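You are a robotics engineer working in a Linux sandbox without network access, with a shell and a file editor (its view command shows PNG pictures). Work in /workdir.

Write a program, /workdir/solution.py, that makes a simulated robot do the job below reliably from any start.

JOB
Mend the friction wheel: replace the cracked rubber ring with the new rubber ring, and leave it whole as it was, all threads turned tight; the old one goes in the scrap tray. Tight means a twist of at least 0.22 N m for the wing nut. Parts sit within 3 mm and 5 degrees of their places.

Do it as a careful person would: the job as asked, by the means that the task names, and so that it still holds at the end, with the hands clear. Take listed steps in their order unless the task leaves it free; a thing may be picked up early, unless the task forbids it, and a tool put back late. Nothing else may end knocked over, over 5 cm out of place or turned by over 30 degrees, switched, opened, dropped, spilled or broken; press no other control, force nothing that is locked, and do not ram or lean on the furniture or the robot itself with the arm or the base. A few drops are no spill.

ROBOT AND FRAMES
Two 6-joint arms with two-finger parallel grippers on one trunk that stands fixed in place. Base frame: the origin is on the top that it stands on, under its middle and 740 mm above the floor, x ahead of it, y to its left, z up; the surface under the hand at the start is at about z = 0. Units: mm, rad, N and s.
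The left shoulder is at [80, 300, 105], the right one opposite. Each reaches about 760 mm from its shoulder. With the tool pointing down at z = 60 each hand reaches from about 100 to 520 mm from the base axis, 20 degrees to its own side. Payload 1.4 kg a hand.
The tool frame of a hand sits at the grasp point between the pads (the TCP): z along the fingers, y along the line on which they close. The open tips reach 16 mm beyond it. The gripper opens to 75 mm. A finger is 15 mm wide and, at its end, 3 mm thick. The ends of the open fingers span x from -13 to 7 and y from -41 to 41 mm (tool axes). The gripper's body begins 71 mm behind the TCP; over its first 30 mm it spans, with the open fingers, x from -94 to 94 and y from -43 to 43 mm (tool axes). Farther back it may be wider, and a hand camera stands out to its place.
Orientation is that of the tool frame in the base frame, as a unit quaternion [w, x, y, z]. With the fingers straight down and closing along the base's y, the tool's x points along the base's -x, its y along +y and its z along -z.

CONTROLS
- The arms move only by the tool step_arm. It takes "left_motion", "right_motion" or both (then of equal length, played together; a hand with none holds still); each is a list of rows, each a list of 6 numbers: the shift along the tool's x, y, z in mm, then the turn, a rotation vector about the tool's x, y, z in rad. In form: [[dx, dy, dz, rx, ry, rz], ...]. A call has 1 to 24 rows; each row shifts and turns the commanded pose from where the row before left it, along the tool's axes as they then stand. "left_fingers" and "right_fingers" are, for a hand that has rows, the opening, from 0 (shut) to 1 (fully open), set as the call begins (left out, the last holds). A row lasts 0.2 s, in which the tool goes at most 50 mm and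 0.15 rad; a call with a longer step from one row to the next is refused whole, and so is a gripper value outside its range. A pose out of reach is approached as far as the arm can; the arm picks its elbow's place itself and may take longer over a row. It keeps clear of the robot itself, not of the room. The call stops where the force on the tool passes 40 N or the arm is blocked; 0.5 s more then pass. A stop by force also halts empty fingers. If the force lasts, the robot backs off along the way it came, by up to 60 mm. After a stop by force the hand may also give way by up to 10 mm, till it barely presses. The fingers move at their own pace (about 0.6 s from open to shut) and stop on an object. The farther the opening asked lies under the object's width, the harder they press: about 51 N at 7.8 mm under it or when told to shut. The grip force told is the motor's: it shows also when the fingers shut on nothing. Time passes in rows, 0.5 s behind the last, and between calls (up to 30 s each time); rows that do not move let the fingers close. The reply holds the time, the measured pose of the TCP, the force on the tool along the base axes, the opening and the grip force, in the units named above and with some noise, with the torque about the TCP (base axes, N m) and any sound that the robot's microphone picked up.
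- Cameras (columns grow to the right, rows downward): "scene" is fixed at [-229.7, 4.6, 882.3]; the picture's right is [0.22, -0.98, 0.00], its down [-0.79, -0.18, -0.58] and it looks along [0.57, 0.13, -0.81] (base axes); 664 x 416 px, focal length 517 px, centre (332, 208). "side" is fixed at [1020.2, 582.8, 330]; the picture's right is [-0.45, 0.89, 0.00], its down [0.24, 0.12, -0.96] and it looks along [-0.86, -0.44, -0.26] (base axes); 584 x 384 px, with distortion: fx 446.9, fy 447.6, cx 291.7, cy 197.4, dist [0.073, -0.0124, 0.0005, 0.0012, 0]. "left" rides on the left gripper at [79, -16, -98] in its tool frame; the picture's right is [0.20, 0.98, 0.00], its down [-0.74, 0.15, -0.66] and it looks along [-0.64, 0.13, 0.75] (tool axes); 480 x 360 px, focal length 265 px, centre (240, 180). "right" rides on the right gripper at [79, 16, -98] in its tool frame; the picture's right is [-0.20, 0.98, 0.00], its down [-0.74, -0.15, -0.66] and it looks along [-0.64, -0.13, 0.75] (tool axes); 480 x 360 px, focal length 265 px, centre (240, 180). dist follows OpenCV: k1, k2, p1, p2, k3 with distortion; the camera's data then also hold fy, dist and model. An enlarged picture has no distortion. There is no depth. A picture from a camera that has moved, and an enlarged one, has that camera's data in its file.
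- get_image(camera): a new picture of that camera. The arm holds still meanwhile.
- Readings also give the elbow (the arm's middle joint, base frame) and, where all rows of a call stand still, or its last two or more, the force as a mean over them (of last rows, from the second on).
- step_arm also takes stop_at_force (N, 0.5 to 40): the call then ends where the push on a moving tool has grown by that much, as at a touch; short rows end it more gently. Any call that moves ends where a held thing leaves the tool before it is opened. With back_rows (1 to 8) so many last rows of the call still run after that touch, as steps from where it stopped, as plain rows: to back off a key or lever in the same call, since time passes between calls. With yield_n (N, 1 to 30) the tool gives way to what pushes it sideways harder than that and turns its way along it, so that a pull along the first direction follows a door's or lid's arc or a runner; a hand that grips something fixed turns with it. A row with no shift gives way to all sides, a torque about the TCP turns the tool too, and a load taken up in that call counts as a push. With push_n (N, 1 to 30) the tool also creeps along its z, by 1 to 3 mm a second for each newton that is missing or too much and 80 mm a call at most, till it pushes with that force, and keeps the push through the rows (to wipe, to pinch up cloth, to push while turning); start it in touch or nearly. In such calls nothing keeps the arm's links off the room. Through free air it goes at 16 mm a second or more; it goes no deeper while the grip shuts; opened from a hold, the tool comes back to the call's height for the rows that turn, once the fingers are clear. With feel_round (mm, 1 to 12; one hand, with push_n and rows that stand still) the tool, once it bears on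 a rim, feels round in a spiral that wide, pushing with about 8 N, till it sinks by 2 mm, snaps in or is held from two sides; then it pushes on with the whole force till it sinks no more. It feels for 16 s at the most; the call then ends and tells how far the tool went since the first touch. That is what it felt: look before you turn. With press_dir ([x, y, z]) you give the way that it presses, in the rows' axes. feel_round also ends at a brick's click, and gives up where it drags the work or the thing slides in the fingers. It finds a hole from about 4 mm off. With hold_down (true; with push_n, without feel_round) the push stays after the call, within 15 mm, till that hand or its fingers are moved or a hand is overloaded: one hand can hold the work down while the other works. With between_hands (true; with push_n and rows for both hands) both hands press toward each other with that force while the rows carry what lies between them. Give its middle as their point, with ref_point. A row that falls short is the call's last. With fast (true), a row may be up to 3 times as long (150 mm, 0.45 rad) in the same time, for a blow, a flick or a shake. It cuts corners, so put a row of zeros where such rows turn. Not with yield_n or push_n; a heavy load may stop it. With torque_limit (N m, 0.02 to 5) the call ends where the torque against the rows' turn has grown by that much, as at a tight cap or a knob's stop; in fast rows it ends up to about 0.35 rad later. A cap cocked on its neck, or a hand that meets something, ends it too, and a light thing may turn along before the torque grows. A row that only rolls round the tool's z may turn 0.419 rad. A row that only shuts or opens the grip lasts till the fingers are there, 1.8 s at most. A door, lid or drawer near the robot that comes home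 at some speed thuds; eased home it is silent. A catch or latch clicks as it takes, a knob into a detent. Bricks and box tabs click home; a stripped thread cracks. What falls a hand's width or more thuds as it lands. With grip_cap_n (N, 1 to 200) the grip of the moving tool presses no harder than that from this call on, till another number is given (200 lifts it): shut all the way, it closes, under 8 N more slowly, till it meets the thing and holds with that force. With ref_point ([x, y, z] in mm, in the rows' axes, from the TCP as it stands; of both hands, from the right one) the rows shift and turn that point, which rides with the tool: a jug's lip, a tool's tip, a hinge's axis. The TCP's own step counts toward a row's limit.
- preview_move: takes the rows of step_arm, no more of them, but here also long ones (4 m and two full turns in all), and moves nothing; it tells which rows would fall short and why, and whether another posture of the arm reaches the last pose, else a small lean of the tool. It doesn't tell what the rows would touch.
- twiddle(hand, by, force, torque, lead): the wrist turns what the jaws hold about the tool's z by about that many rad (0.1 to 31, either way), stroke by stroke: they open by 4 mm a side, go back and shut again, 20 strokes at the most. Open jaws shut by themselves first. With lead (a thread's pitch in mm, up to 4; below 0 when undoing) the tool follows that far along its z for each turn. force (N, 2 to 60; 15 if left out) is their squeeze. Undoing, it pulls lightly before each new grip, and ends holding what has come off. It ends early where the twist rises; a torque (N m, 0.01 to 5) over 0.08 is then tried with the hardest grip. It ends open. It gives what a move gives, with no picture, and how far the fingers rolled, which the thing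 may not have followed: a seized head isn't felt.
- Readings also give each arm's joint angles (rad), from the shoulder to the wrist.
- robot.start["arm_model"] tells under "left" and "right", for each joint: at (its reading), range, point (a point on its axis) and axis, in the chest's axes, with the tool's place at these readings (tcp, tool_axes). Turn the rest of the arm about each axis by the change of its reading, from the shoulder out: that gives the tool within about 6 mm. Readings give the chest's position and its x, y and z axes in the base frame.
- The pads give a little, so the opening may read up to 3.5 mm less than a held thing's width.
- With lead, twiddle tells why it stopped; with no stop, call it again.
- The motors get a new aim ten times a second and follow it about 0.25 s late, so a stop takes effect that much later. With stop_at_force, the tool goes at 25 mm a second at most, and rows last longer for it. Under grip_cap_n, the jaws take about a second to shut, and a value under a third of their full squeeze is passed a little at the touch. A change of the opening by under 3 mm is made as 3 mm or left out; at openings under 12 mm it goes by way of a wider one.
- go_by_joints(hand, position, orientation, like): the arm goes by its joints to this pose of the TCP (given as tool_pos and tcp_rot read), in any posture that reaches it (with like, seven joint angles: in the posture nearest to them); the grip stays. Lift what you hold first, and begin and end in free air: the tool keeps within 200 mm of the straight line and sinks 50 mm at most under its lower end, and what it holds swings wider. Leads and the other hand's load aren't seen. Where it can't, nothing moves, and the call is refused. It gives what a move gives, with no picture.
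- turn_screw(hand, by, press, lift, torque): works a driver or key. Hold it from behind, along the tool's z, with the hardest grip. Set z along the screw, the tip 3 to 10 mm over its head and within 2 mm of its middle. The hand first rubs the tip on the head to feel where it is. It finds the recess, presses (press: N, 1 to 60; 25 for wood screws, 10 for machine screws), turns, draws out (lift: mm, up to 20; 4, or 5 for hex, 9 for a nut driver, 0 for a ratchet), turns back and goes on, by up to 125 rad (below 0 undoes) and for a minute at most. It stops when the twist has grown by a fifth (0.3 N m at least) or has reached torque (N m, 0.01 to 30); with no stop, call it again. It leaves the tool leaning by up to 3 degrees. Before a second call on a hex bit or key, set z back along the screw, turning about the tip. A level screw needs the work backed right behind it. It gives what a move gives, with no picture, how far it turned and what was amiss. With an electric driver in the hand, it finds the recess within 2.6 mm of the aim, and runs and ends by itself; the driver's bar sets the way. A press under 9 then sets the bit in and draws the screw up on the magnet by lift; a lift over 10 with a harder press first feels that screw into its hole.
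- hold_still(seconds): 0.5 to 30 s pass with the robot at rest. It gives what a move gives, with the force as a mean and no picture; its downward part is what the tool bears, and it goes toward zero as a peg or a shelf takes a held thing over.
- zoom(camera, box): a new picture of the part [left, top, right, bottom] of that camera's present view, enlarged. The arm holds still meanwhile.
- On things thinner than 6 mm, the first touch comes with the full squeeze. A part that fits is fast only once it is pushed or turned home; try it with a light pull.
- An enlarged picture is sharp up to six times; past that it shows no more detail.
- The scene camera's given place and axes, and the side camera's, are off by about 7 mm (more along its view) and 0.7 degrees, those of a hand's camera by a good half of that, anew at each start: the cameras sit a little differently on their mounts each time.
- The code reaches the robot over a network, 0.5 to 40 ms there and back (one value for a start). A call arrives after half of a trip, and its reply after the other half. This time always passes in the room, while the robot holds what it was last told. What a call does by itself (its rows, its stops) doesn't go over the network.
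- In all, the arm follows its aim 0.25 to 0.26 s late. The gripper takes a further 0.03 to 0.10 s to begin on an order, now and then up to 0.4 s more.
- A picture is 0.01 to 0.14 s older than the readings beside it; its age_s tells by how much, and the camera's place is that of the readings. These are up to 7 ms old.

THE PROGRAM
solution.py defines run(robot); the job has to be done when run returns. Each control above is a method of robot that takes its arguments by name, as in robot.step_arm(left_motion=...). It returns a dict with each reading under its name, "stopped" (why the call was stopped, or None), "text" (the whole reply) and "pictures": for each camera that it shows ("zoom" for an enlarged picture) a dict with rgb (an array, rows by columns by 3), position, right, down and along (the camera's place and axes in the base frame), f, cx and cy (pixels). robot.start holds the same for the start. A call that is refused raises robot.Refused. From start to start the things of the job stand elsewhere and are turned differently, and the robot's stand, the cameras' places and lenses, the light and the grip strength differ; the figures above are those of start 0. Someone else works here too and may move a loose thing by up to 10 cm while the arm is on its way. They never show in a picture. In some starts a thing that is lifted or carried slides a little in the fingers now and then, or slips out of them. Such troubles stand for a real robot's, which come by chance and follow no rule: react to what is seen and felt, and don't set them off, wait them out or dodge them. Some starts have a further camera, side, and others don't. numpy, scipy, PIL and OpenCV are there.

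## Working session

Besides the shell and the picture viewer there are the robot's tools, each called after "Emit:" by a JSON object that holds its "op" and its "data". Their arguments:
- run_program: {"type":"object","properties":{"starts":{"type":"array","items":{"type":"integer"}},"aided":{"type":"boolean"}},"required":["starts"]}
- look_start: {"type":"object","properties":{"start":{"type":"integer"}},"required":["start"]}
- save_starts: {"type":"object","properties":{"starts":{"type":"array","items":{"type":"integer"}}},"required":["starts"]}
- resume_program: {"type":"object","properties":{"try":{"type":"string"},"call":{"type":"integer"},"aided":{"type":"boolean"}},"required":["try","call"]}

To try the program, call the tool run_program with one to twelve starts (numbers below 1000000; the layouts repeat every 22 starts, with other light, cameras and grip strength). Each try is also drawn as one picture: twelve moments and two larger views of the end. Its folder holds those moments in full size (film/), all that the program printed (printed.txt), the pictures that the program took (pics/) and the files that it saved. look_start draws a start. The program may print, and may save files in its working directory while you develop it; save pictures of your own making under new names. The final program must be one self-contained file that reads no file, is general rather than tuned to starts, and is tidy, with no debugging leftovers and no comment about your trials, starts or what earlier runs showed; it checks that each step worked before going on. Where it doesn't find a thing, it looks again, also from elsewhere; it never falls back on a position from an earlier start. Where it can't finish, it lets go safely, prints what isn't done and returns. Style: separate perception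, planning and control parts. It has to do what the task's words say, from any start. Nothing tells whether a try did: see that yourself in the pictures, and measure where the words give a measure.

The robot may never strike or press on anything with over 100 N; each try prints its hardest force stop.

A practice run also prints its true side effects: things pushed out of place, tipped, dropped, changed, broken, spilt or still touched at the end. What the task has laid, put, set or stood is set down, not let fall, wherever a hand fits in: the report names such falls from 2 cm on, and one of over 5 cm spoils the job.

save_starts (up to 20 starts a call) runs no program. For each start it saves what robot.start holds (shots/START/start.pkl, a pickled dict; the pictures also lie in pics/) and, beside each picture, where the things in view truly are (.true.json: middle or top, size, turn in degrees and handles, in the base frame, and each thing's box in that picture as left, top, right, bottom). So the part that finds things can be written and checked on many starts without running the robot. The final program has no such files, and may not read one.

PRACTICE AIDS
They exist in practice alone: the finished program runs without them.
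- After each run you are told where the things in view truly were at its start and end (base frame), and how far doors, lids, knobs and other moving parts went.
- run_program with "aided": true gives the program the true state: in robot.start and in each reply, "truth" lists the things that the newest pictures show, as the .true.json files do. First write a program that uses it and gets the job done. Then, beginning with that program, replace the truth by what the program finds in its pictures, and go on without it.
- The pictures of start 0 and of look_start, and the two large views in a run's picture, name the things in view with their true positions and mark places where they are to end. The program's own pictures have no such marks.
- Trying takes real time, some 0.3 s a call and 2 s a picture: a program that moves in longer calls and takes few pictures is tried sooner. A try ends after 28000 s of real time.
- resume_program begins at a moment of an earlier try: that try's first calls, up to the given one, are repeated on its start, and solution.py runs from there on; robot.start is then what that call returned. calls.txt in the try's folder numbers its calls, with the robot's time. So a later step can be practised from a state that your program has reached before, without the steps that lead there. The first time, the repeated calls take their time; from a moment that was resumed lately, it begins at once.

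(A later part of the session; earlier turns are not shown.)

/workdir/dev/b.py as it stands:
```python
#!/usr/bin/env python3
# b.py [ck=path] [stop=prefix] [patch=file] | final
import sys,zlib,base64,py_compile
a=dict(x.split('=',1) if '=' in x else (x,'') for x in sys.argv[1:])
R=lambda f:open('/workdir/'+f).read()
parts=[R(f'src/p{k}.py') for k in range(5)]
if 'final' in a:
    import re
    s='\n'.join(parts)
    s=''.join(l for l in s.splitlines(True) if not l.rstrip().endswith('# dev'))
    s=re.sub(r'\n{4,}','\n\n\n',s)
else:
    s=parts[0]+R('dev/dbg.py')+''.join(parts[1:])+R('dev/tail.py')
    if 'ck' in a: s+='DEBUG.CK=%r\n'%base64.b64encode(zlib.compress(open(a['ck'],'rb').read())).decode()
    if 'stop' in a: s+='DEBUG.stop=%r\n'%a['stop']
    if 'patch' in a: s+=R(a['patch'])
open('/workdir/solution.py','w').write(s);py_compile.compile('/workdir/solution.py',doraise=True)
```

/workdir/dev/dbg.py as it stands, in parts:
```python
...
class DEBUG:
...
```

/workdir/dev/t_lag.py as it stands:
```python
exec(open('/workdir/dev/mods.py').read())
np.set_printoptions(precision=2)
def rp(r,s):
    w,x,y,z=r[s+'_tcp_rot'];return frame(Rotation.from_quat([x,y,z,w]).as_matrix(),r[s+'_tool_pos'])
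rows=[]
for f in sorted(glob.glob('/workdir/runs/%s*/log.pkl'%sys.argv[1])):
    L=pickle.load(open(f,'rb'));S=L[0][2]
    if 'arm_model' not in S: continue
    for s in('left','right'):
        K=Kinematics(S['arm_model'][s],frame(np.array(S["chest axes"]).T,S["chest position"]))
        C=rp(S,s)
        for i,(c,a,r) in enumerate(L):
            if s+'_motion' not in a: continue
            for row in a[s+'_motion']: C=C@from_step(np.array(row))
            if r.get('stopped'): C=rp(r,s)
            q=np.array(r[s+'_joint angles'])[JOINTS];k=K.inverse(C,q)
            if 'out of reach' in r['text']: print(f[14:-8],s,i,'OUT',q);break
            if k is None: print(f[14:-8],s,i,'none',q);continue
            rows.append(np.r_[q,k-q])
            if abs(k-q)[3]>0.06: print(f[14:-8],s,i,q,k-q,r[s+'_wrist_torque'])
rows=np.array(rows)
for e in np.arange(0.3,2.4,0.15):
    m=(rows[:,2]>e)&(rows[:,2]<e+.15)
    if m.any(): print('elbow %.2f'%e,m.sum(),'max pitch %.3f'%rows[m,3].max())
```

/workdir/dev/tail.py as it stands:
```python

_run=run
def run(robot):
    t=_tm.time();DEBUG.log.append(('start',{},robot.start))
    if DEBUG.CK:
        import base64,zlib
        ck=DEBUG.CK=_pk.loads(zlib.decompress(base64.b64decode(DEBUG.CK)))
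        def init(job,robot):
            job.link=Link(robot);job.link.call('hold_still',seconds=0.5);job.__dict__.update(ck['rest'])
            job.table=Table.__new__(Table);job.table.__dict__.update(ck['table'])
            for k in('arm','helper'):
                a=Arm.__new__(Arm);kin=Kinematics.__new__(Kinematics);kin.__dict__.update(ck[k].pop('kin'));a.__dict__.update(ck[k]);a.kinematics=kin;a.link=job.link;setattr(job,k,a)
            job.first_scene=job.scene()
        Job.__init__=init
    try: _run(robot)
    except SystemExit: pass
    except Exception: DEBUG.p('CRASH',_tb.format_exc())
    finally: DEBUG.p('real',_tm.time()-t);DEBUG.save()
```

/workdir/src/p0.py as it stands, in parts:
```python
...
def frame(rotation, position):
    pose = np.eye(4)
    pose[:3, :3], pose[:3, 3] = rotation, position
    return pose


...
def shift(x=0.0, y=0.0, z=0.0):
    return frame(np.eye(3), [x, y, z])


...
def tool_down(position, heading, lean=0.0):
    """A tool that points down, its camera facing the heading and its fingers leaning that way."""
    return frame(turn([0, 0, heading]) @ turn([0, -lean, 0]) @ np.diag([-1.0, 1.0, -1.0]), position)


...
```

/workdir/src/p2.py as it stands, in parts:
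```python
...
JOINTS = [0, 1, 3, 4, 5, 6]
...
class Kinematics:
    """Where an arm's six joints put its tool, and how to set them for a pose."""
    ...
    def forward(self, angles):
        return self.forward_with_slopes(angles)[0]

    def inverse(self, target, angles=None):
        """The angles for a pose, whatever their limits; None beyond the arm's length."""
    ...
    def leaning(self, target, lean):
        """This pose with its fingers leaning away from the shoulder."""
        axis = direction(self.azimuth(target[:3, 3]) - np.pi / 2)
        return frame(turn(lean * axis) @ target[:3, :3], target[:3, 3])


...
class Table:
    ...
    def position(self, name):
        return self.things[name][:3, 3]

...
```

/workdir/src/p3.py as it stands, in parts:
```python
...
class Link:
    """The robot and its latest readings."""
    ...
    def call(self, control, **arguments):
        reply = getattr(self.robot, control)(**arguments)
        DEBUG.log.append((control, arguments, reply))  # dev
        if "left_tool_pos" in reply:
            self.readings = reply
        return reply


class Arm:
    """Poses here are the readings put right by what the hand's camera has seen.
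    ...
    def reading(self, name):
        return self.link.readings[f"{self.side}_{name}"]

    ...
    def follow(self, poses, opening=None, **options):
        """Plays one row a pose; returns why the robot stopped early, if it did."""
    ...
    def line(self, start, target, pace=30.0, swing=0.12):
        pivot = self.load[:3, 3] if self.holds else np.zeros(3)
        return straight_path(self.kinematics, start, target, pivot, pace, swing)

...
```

```bash
cd /workdir && sed -i 's/if abs(k-q)\[3\]>0.06:/if (k-q)[3]>0.05 and q[3]>1.2:/' dev/t_lag.py && python dev/t_lag.py 01[2-8] | grep -v none | head -40; cat dev/x7.py | head -5; ls runs | tr '\n' ' '
```

```text
016_start0 left 29 OUT [1.2  0.72 0.84 1.12 1.53 0.  ]
017_start0 left 29 OUT [1.2  0.72 0.84 1.12 1.53 0.  ]
017_start2 left 142 OUT [0.64 0.08 1.95 1.14 1.57 1.72]
017_start20 left 29 OUT [ 1.2   0.75  0.81  1.21  1.56 -0.08]
018_start13 left 231 [-0.17  0.9   0.61  1.31  1.57 -0.17] [-0.01 -0.03  0.03  0.19 -0.01  0.  ] [0.19, -0.47, 0.01]
018_start13 left 232 OUT [-0.08  0.03  1.31  1.49  1.55 -0.04]
elbow 0.30 12 max pitch 1.429
elbow 0.45 54 max pitch 1.449
elbow 0.60 126 max pitch 1.524
elbow 0.75 248 max pitch 1.538
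elbow 0.90 250 max pitch 1.508
elbow 1.05 353 max pitch 1.497
elbow 1.20 248 max pitch 1.443
elbow 1.35 998 max pitch 1.524
elbow 1.50 1109 max pitch 1.515
elbow 1.65 981 max pitch 1.424
elbow 1.80 1168 max pitch 1.482
elbow 1.95 522 max pitch 1.347
elbow 2.10 237 max pitch 1.360
elbow 2.25 4 max pitch 0.998
def ring_grasp(centre,heading,lean,side):
    t=tool_down(np.zeros(3),heading,lean)
    return frame(t[:3,:3],np.array(centre)+side*RING_WALL_R*t[:3,1]+[0,0,9]-10*t[:3,2])
def resight(arm,wheel,outlines,pic=None):
    p=pic or arm.look(apply(wheel,[0,0,48.]),85)
003_start14 004_start14 005_start1 005_start14 005_start21 005_start4 006_start14 007_start14 008_start14 009_start14 010_start14 011_start14 012_start14 013_start14 014_start14 015_start14 016_start0 016_start14 016_start21 016_start4 017_start0 017_start1 017_start11 017_start13 017_start2 017_start20 017_start21 017_start3 017_start4 017_start6 017_start8 017_start9 018_start0 018_start1 018_start11 018_start13 018_start2 018_start20 018_start21 018_start3 018_start4 018_start6 018_start8 018_start9 
```

```bash
cd /workdir && cat > dev/xp.py <<'E'
def _run(robot):
    link=Link(robot);DEBUG.link=link;arm=Arm(link,'left')
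    np.set_printoptions(precision=3)
    def show(tag):
        DEBUG.p(tag,'cmd',arm.commanded,'read',arm.angles,arm.position.round(),arm.force,arm.reading('wrist_torque'))
    def go(p,h,lean):
        t=tool_down(p,h,lean);arm.follow(arm.line(arm.aim,t)+[t,t])
    for p,h in (([503,384],0.0),([509,300],0.0),([480,150],-0.3)):
        go(p+[71],h,0.09);show('start')
        for z in (80,88,96,104,112):
            go(p+[z],h,0.09);show(z)
        link.call('get_image',camera='scene');link.call('get_image',camera='left')
        go(p+[71],h,0.09);show('back')
        go(p+[108],h,0.09);show('quick')
E
python dev/b.py patch=dev/xp.py
```

```text
(no output)
```

Emit:
{"op": "run_program", "data": {"starts": [13], "aided": true}}

```text
start 13: the program ran to its end; ended at 33 s after 30 calls; force stops 0; side effects: none; picture: runs/019_start13/film.png
truly, at the start (base frame, mm): new rubber ring middle [256.0, 250.0, 8.0], turned 76.0 degrees; clamp plate middle [368.0, 127.0, 56.0], turned -135.0 degrees; wing nut middle [336.0, 95.0, 59.0], turned -135.0 degrees; wing nut middle [411.0, 116.0, 59.0], turned -135.0 degrees; wing nut middle [356.0, 171.0, 59.0], turned -135.0 degrees; cracked rubber ring middle [368.0, 127.0, 38.0], turned -135.0 degrees; scrap top [514.0, 309.0, 4.0], turned -135.0 degrees; scrap tray middle [514.0, 309.0, 15.0], turned -135.0 degrees; leaflet middle [618.0, -14.0, 133.0], turned -116.0 degrees
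truly, at the end (base frame, mm): new rubber ring middle [256.0, 250.0, 8.0], turned 76.0 degrees; clamp plate middle [368.0, 127.0, 56.0], turned -135.0 degrees; wing nut middle [336.0, 95.0, 59.0], turned -135.0 degrees; wing nut middle [411.0, 116.0, 59.0], turned -135.0 degrees; wing nut middle [356.0, 171.0, 59.0], turned -135.0 degrees; cracked rubber ring middle [368.0, 127.0, 38.0], turned -135.0 degrees; scrap top [514.0, 309.0, 4.0], turned -135.0 degrees; leaflet middle [618.0, -14.0, 133.0], turned -116.0 degrees; scrap tray middle [514.0, 309.0, 15.0], turned -135.0 degrees
```

```bash
cd /workdir && cat runs/019_start13/out.txt | cut -c1-220
```

```text
[1 2s] start cmd [-0.176  0.882  0.765  1.406  1.555 -0.176] read [-0.175  0.88   0.763  1.36   1.559 -0.173] [515. 386.  71.] [ 4.2 -0.3 -0.5] [0.0, -0.06, -0.02]
[2 4s] 80 cmd [-0.176  0.895  0.704  1.454  1.555 -0.176] read [-0.175  0.878  0.719  1.351  1.557 -0.175] [525. 387.  83.] [-2.5 -0.9 -0.8] [0.08, -0.2, 0.02]
[3 5s] 88 cmd [-0.176  0.912  0.64   1.501  1.555 -0.176] read [-0.175  0.895  0.668  1.333  1.557 -0.175] [539. 390.  88.] [-3.3  0.  -3. ] [0.05, -0.35, 0.04]
[4 6s] 96 cmd [-0.176  0.899  0.63   1.509  1.555 -0.176] read [-0.175  0.906  0.613  1.325  1.559 -0.175] [550. 392.  98.] [ 5.  -1.1  0.1] [0.04, -0.37, 0.01]
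[5 7s] 104 cmd [-0.176  0.888  0.617  1.518  1.555 -0.176] read [-0.175  0.899  0.607  1.321  1.557 -0.175] [552. 392. 103.] [-1.3  0.2 -1.6] [0.08, -0.44, 0.03]
[6 8s] 112 cmd [-0.176  0.844  0.662  1.486  1.556 -0.176] read [-0.173  0.855  0.649  1.347  1.559 -0.173] [539. 389. 112.] [ 2.2  0.3 -1. ] [0.0, -0.28, 0.01]
[9 10s] back cmd [-0.176  0.882  0.765  1.406  1.555 -0.176] read [-0.175  0.869  0.773  1.361  1.557 -0.175] [512. 385.  74.] [-1.3 -1.1 -0.1] [0.01, -0.05, -0.02]
[10 11s] quick cmd [-0.176  0.866  0.64   1.502  1.555 -0.176] read [-0.176  0.866  0.661  1.344  1.555 -0.176] [538. 390. 104.] [-5.7 -1.  -3.3] [0.05, -0.36, 0.01]
[11 13s] start cmd [-0.     0.87   0.786  1.396  1.571 -0.   ] read [-0.005  0.864  0.792  1.363  1.566 -0.007] [516. 302.  72.] [-2.1 -0.2 -0.7] [-0.06, -0.07, -0.01]
[12 14s] 80 cmd [-0.     0.883  0.727  1.442  1.571 -0.   ] read [-0.003  0.869  0.738  1.354  1.566 -0.007] [528. 301.  82.] [-1.9 -0.4 -1.4] [-0.02, -0.19, -0.01]
[13 16s] 88 cmd [-0.     0.898  0.666  1.487  1.571 -0.   ] read [-0.003  0.885  0.681  1.339  1.566 -0.007] [543. 301.  90.] [-3.2  0.4 -2.2] [-0.01, -0.33, 0.0]
[14 17s] 96 cmd [-0.     0.885  0.656  1.495  1.571 -0.   ] read [-0.002  0.892  0.635  1.326  1.566 -0.005] [554. 300.  98.] [-2.3  0.2 -2.9] [-0.04, -0.45, -0.02]
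[15 18s] 104 cmd [-0.     0.873  0.644  1.505  1.571 -0.   ] read [-0.002  0.88   0.642  1.332  1.564  0.   ] [551. 300. 102.] [-2.5  0.5 -1.1] [0.0, -0.37, -0.01]
[16 19s] 112 cmd [-0.     0.863  0.628  1.515  1.571 -0.   ] read [0.    0.866 0.637 1.337 1.571 0.   ] [551. 300. 110.] [ 0.7  0.2 -0.8] [0.0, -0.39, 0.0]
[19 20s] back cmd [-0.     0.87   0.786  1.396  1.571 -0.   ] read [0.    0.885 0.782 1.363 1.571 0.   ] [517. 300.  65.] [ 0.9  0.  -0.6] [0.0, -0.06, -0.04]
[20 22s] quick cmd [-0.     0.852  0.666  1.489  1.571 -0.   ] read [0.002 0.857 0.672 1.344 1.573 0.   ] [543. 300. 105.] [ 2.6  0.1 -0.9] [-0.03, -0.31, 0.0]
[21 24s] start cmd [0.34  0.849 0.824 1.378 1.574 0.04 ] read [0.34  0.845 0.831 1.372 1.574 0.042] [481. 150.  71.] [-1.3 -0.1  0. ] [0.02, -0.03, -0.01]
[22 25s] 80 cmd [0.34  0.859 0.77  1.423 1.574 0.04 ] read [0.34  0.848 0.78  1.374 1.574 0.04 ] [489. 147.  82.] [-0.5  0.4 -0.7] [-0.02, -0.08, 0.02]
[23 26s] 88 cmd [0.34  0.872 0.714 1.466 1.574 0.04 ] read [0.34  0.86  0.728 1.363 1.574 0.04 ] [501. 143.  89.] [-3.1  0.8 -2.2] [-0.11, -0.23, -0.01]
[24 28s] 96 cmd [0.34  0.889 0.649 1.513 1.574 0.04 ] read [0.34  0.883 0.654 1.342 1.574 0.04 ] [518. 137.  97.] [-2.8  1.3 -2.5] [-0.11, -0.4, 0.02]
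[25 29s] 104 cmd [0.34  0.878 0.636 1.523 1.574 0.04 ] read [0.34  0.883 0.623 1.337 1.574 0.04 ] [525. 135. 106.] [-2.9  0.9 -2.7] [-0.16, -0.38, 0.04]
[26 30s] 112 cmd [0.34  0.836 0.678 1.493 1.574 0.04 ] read [0.34  0.84  0.686 1.367 1.574 0.042] [508. 140. 109.] [ 2.  -0.7 -0.6] [-0.09, -0.25, -0.02]
[29 32s] back cmd [0.34  0.849 0.824 1.378 1.574 0.04 ] read [0.342 0.855 0.824 1.377 1.574 0.04 ] [480. 149.  68.] [-0.8  0.6 -0.6] [-0.01, -0.03, 0.0]
[30 33s] quick cmd [0.34  0.857 0.658 1.507 1.574 0.04 ] read [0.342 0.876 0.644 1.342 1.576 0.04 ] [520. 135. 103.] [-2.8  0.8 -3.6] [-0.13, -0.4, 0.01]
[30 33s] real 44.24242091178894
```

```bash
cd /workdir && for s in 13 0 1 21; do echo "## $s"; grep -E 'offsets|locate|close' runs/018_start$s/out.txt | cut -c1-150 | head -16; done
```

```text
## 13
[8 10s] locate wheel 0.55 [374.  104.6   5.3] yaw 103 tilt 6.4 [([368, 127, 56], -135.0, 0)]
[20 26s] offsets [ 1.2 -0.7  2.3  4.2  0.7  1.4] [339.3 123.2  -0.1] 103.53840988683672 rms [0.4 0.8 0.8 0.4 0.9 0.7]
[24 34s] locate tray 0.97 [485.7 303.1   0.1] yaw 44 tilt 0.3 [([514, 309, 15], -135.0, 0)]
[34 46s] locate new ring 0.55 [229.1 249.6  -2.3] yaw 0 tilt 0.5 [([256, 250, 8], 76.0, 0)]
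[86 170s] locate nut 1 [315.1 354.9  -0.5] yaw 171 tilt 0.0 ([343, 359, 10], -7.0, 0)
[138 294s] locate nut 2 [249.5 389.6  -0.6] yaw 3 tilt 0.0 ([277, 394, 10], 6.0, 0)
[191 424s] locate nut 3 [368.7 410.    0.2] yaw 177 tilt 0.0 ([395, 415, 10], 0.0, 0)
[214 450s] locate plate 0.83 [176.   43.2  -1.1] yaw -59 tilt 0.5 [([205, 44, 10], -177.0, 0)]
[218 456s] locate tray 0.97 [485.3 300.8   0. ] yaw 44 tilt 0.2 [([514, 309, 15], -135.0, 0)]
[220 459s] close [337.4 122.8  30. ] yaw -32 tilt 0.5 [([368, 127, 38], -135.0, 0)]
[235 477s] locate tray 0.67 [484.3 300.8   0.2] yaw 44 tilt 0.6 [([514, 309, 15], -135.0, 0)]
## 0
[6 9s] locate wheel 0.61 [338.1  73.1   4.7] yaw 107 tilt 6.1 [([332, 92, 56], -135.0, 0)]
[18 25s] offsets [ 0.1 -0.3  1.7  3.4  0.7 -2.7] [312.6  94.5  -0.2] 105.0565481898673 rms [0.9 1.  0.9 0.5 1.1 0.9]
[20 32s] locate tray 0.94 [422.5 336.7  -1.9] yaw 34 tilt 1.6 [([446, 331, 15], -147.0, 0)]
[30 44s] locate new ring 0.82 [ 240.3 -268.3    9.9] yaw -0 tilt 1.4 [([258, -267, 8], 77.0, 0)]
[36 54s] locate new ring 0.70 [ 263.1 -273.9    1.1] yaw 0 tilt 4.3 [([258, -267, 8], 77.0, 0)]
[38 57s] close [ 267.9 -266.7    2.7] yaw 7 tilt 4.2 [([258, -267, 8], 77.0, 0)]
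[72 94s] locate new ring 0.71 [ 234.9 -102.6    5.3] yaw -0 tilt 0.6 [([253, -104, 8], 121.0, 0)]
[123 216s] locate nut 1 [274.2 221.4   0.4] yaw 138 tilt 0.0 ([297, 217, 10], -41.0, 0)
[175 338s] locate nut 2 [259.4 416.2  -0.2] yaw 9 tilt 0.0 ([284, 414, 10], 9.0, 0)
[227 463s] locate nut 3 [333.9 463.8   0.2] yaw 9 tilt 0.0 ([358, 461, 10], 9.0, 0)
[250 490s] locate plate 0.78 [142.6  94.   -0.7] yaw -48 tilt 0.5 [([160, 92, 10], -169.0, 0)]
[252 494s] locate tray 0.92 [422.6 336.4  -2.6] yaw 34 tilt 1.3 [([446, 331, 15], -147.0, 0)]
[254 497s] close [312.4  94.3  29.5] yaw -39 tilt 0.2 [([332, 92, 38], -135.0, 0)]
[264 511s] locate tray 0.72 [422.5 335.1  -2.2] yaw 33 tilt 1.3 [([446, 331, 15], -147.0, 0)]
## 1
[6 8s] locate wheel 0.48 [329.2 239.7  -3.1] yaw 106 tilt 2.0 [([332, 233, 56], -135.0, 0)]
[18 24s] offsets [-0.6 -0.7 -0.2 -1.5 -0.7 -1.5] [341.1 236.2   0.3] 105.0670839377166 rms [0.5 0.9 0.9 0.7 0.5 1.2]
[20 30s] locate tray 0.98 [475.6 500.8  -0.4] yaw 25 tilt 0.4 [([473, 499, 15], -155.0, 0)]
[30 40s] locate new ring 0.66 [156.2  80.5   3.3] yaw -0 tilt 1.0 [([145, 78, 8], -43.0, 0)]
[78 160s] locate nut 1 [283.2  36.9   7.6] yaw 108 tilt 0.0 ([273, 33, 10], 108.0, 0)
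[127 278s] locate nut 2 [233.2 -23.3   7.9] yaw 96 tilt 0.0 ([222, -26, 10], 97.0, 0)
[176 394s] locate nut 3 [283.3 533.3   5.3] yaw 24 tilt 0.0 ([279, 533, 10], -156.0, 0)
[198 419s] locate plate 0.83 [287.  411.3  -1.1] yaw 24 tilt 1.0 [([282, 410, 10], -96.0, 0)]
[200 420s] locate tray 0.93 [475.7 500.5  -0.8] yaw 25 tilt 0.5 [([473, 499, 15], -155.0, 0)]
[202 425s] close [339.5 236.1  32.2] yaw -23 tilt 0.7 [([332, 233, 38], -135.0, 0)]
[212 440s] locate tray 0.72 [476.  498.6  -0.6] yaw 25 tilt 0.5 [([473, 499, 15], -155.0, 0)]
[235 467s] locate new ring 0.69 [155.7  81.4   2.9] yaw -0 tilt 0.8 [([145, 78, 8], -43.0, 0)]
[237 469s] close [156.1  80.1   3.6] yaw -66 tilt 0.6 [([145, 78, 8], -43.0, 0)]
[268 498s] locate plate 0.78 [288.4 410.7  -2.2] yaw 24 tilt 1.0 [([282, 410, 10], -96.0, 0)]
[294 525s] locate nut 1 [282.5  37.7   9. ] yaw 108 tilt 0.0 ([273, 33, 10], 108.0, 0)
[296 527s] close [283.1  36.2   6.7] yaw 108 tilt 0.0 ([273, 33, 10], 108.0, 0)
## 21
[6 9s] locate wheel 0.60 [ 367.8 -135.8   -1.9] yaw 77 tilt 1.7 [([368, -127, 56], -45.0, 0)]
[18 25s] offsets [-0.6 -0.5  0.2 -2.  -1.1  1.3] [ 377.3 -128.3    0.1] 74.82851517670717 rms [0.3 1.  1.  0.6 0.6 0.8]
[22 32s] locate tray 0.91 [269.6  77.6   2.7] yaw 55 tilt 0.8 [([260, 81, 15], -35.0, 0)]
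[32 48s] locate new ring 0.80 [ 564.  -380.7   -0.8] yaw -0 tilt 0.6 [([558, -378, 8], 67.0, 0)]
[82 169s] locate nut 1 [243.4 -97.2   4.7] yaw 27 tilt 0.0 ([235, -95, 10], 27.0, 0)
[133 289s] locate nut 2 [ 246.8 -171.3    2.5] yaw 12 tilt 0.0 ([240, -171, 10], 13.0, 0)
[187 413s] locate nut 3 [ 412.9 -256.1    2.9] yaw 165 tilt 0.0 ([406, -255, 10], -14.0, 0)
[212 440s] locate plate 0.78 [ 289.2 -291.3   -3.8] yaw 50 tilt 1.0 [([283, -291, 10], -70.0, 0)]
[216 445s] locate tray 0.96 [271.   76.8   2.4] yaw 55 tilt 0.9 [([260, 81, 15], -35.0, 0)]
[218 448s] close [ 377.5 -128.4   32.2] yaw 28 tilt 0.3 [([368, -127, 38], -45.0, 0)]
[230 463s] locate tray 0.74 [270.8  77.1   2.4] yaw 55 tilt 0.7 [([260, 81, 15], -35.0, 0)]
```

```bash
cd /workdir && python - <<'E'
exec(open('dev/mods.py').read())
np.set_printoptions(precision=3)
L=pickle.load(open('runs/019_start13/log.pkl','rb'));S=L[0][2]
off=pickle.load(open('runs/018_start13/ck_10.pkl','rb'))['arm']
K=Kinematics(S['arm_model']['left'],frame(np.array(S["chest axes"]).T,S["chest position"]))
for i in (1,2,3,4,5,6,11,14,21,22,23,25):
    q=np.array(L[i][2]['left_joint angles'])[JOINTS]
    P=shift(28.5,4)@off['correction']@K.forward(q+off['offsets'])
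    print(i,q,K.inverse(P,q),P[:3,3]-K.forward(q)[:3,3])
print(off['correction'][:3,3])
E
```

```text
1 [-0.175  0.88   0.763  1.36   1.559 -0.173] None [ 4.492 -9.065 -1.886]
2 [-0.175  0.878  0.719  1.351  1.557 -0.175] None [ 4.741 -9.267 -3.206]
3 [-0.175  0.895  0.668  1.333  1.557 -0.175] None [ 5.048 -9.519 -4.416]
4 [-0.175  0.906  0.613  1.325  1.559 -0.175] None [ 5.471 -9.707 -5.609]
5 [-0.175  0.899  0.607  1.321  1.557 -0.175] None [ 5.569 -9.736 -6.024]
6 [-0.173  0.855  0.649  1.347  1.559 -0.173] None [ 5.361 -9.422 -5.515]
11 [-0.005  0.864  0.792  1.363  1.566 -0.007] None [ 2.588 -4.683 -1.543]
14 [-0.002  0.892  0.635  1.326  1.566 -0.005] None [ 3.401 -5.453 -5.405]
21 [0.34  0.845 0.831 1.372 1.574 0.042] [0.334 1.07  0.427 1.653 1.586 0.038] [ 1.191  4.812 -0.913]
22 [0.34  0.848 0.78  1.374 1.574 0.04 ] None [ 1.313  4.537 -1.986]
23 [0.34  0.86  0.728 1.363 1.574 0.04 ] None [ 1.427  4.203 -3.165]
25 [0.34  0.883 0.623 1.337 1.574 0.04 ] None [ 1.848  3.465 -5.641]
[0.    0.    0.107]
```

```bash
cd /workdir && python - <<'E'
exec(open('dev/mods.py').read())
np.set_printoptions(precision=3)
L=pickle.load(open('runs/019_start13/log.pkl','rb'));S=L[0][2]
off=pickle.load(open('runs/018_start13/ck_10.pkl','rb'))['arm']
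K=Kinematics(S['arm_model']['left'],frame(np.array(S["chest axes"]).T,S["chest position"]))
Q=[np.array(L[i][2]['left_joint angles'])[JOINTS] for i in (1,2,3,4,5,6,10,11,12,13,14,15,16,20,22,23,24,25,26,30)]
for s in (0,5,8,10,12,15,18):
    r=[K.inverse(shift(s,s/7)@K.forward(q+off['offsets']),q) for q in Q]
    print(s,np.array([np.nan if x is None else x[3] for x in r]).round(2))
print('rot about tcp')
for a in (0.02,0.03,0.04,0.05,0.06,0.07):
    r=[K.inverse(K.leaning(K.forward(q),-a),q) for q in Q]
    print(a,np.array([np.nan if x is None else x[3] for x in r]).round(2))
print(K.points,K.tool[:3,3])
E
```

```text
0 [1.43 1.42 1.41 1.4  1.39 1.42 1.42 1.44 1.43 1.41 1.4  1.41 1.41 1.42 1.45 1.44 1.42 1.41 1.44 1.42]
5 [1.46 1.46 1.44 1.44 1.44 1.46 1.46 1.47 1.46 1.45 1.44 1.45 1.45 1.45 1.47 1.46 1.45 1.45 1.47 1.45]
8 [1.49 1.48 1.47 1.48 1.48 1.49 1.48 1.48 1.48 1.47 1.47 1.48 1.48 1.48 1.49 1.48 1.47 1.47 1.49 1.47]
10 [1.5  1.5  1.5  1.51 1.51 1.51 1.51 1.5  1.5  1.5  1.5  1.5  1.51 1.5  1.5  1.5  1.49 1.5  1.51 1.49]
12 [1.52 1.52 1.52 1.57  nan 1.54 1.53 1.51 1.52 1.52 1.53 1.53 1.54 1.52 1.51 1.51 1.51 1.52 1.53 1.52]
15 [1.55 1.56 1.59  nan  nan  nan 1.61 1.54 1.55 1.57  nan  nan  nan 1.58 1.54 1.54 1.56  nan 1.56 1.57]
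18 [1.58 1.62  nan  nan  nan  nan  nan 1.57 1.59  nan  nan  nan  nan  nan 1.56 1.57  nan  nan 1.61  nan]
rot about tcp
0.02 [1.41 1.41 1.4  1.4  1.4  1.41 1.41 1.41 1.41 1.4  1.39 1.4  1.41 1.41 1.42 1.42 1.41 1.41 1.43 1.41]
0.03 [1.44 1.44 1.43 1.45 1.45 1.45 1.45 1.44 1.44 1.43 1.44 1.44 1.45 1.44 1.45 1.45 1.45 1.45 1.46 1.45]
0.04 [1.47 1.47 1.48  nan  nan 1.5  1.49 1.46 1.47 1.48 1.5  1.5  1.5  1.48 1.48 1.48 1.49 1.52 1.5  1.5 ]
0.05 [1.5  1.51 1.54  nan  nan  nan 1.57 1.49 1.5  1.53  nan  nan  nan 1.54 1.51 1.52  nan  nan 1.55  nan]
0.06 [1.54 1.56  nan  nan  nan  nan  nan 1.52 1.55  nan  nan  nan  nan  nan 1.54 1.56  nan  nan  nan  nan]
0.07 [1.58  nan  nan  nan  nan  nan  nan 1.56 1.61  nan  nan  nan  nan  nan 1.58 1.64  nan  nan  nan  nan]
[[ 60.1 299.9  64.3]
 [ 80.1 299.7 105.2]
 [193.8 298.8 343.5]
 [446.  296.9 342.7]
 [485.  296.6 268.4]
 [445.2 296.7 233.4]] [400.3 296.  102.7]
```

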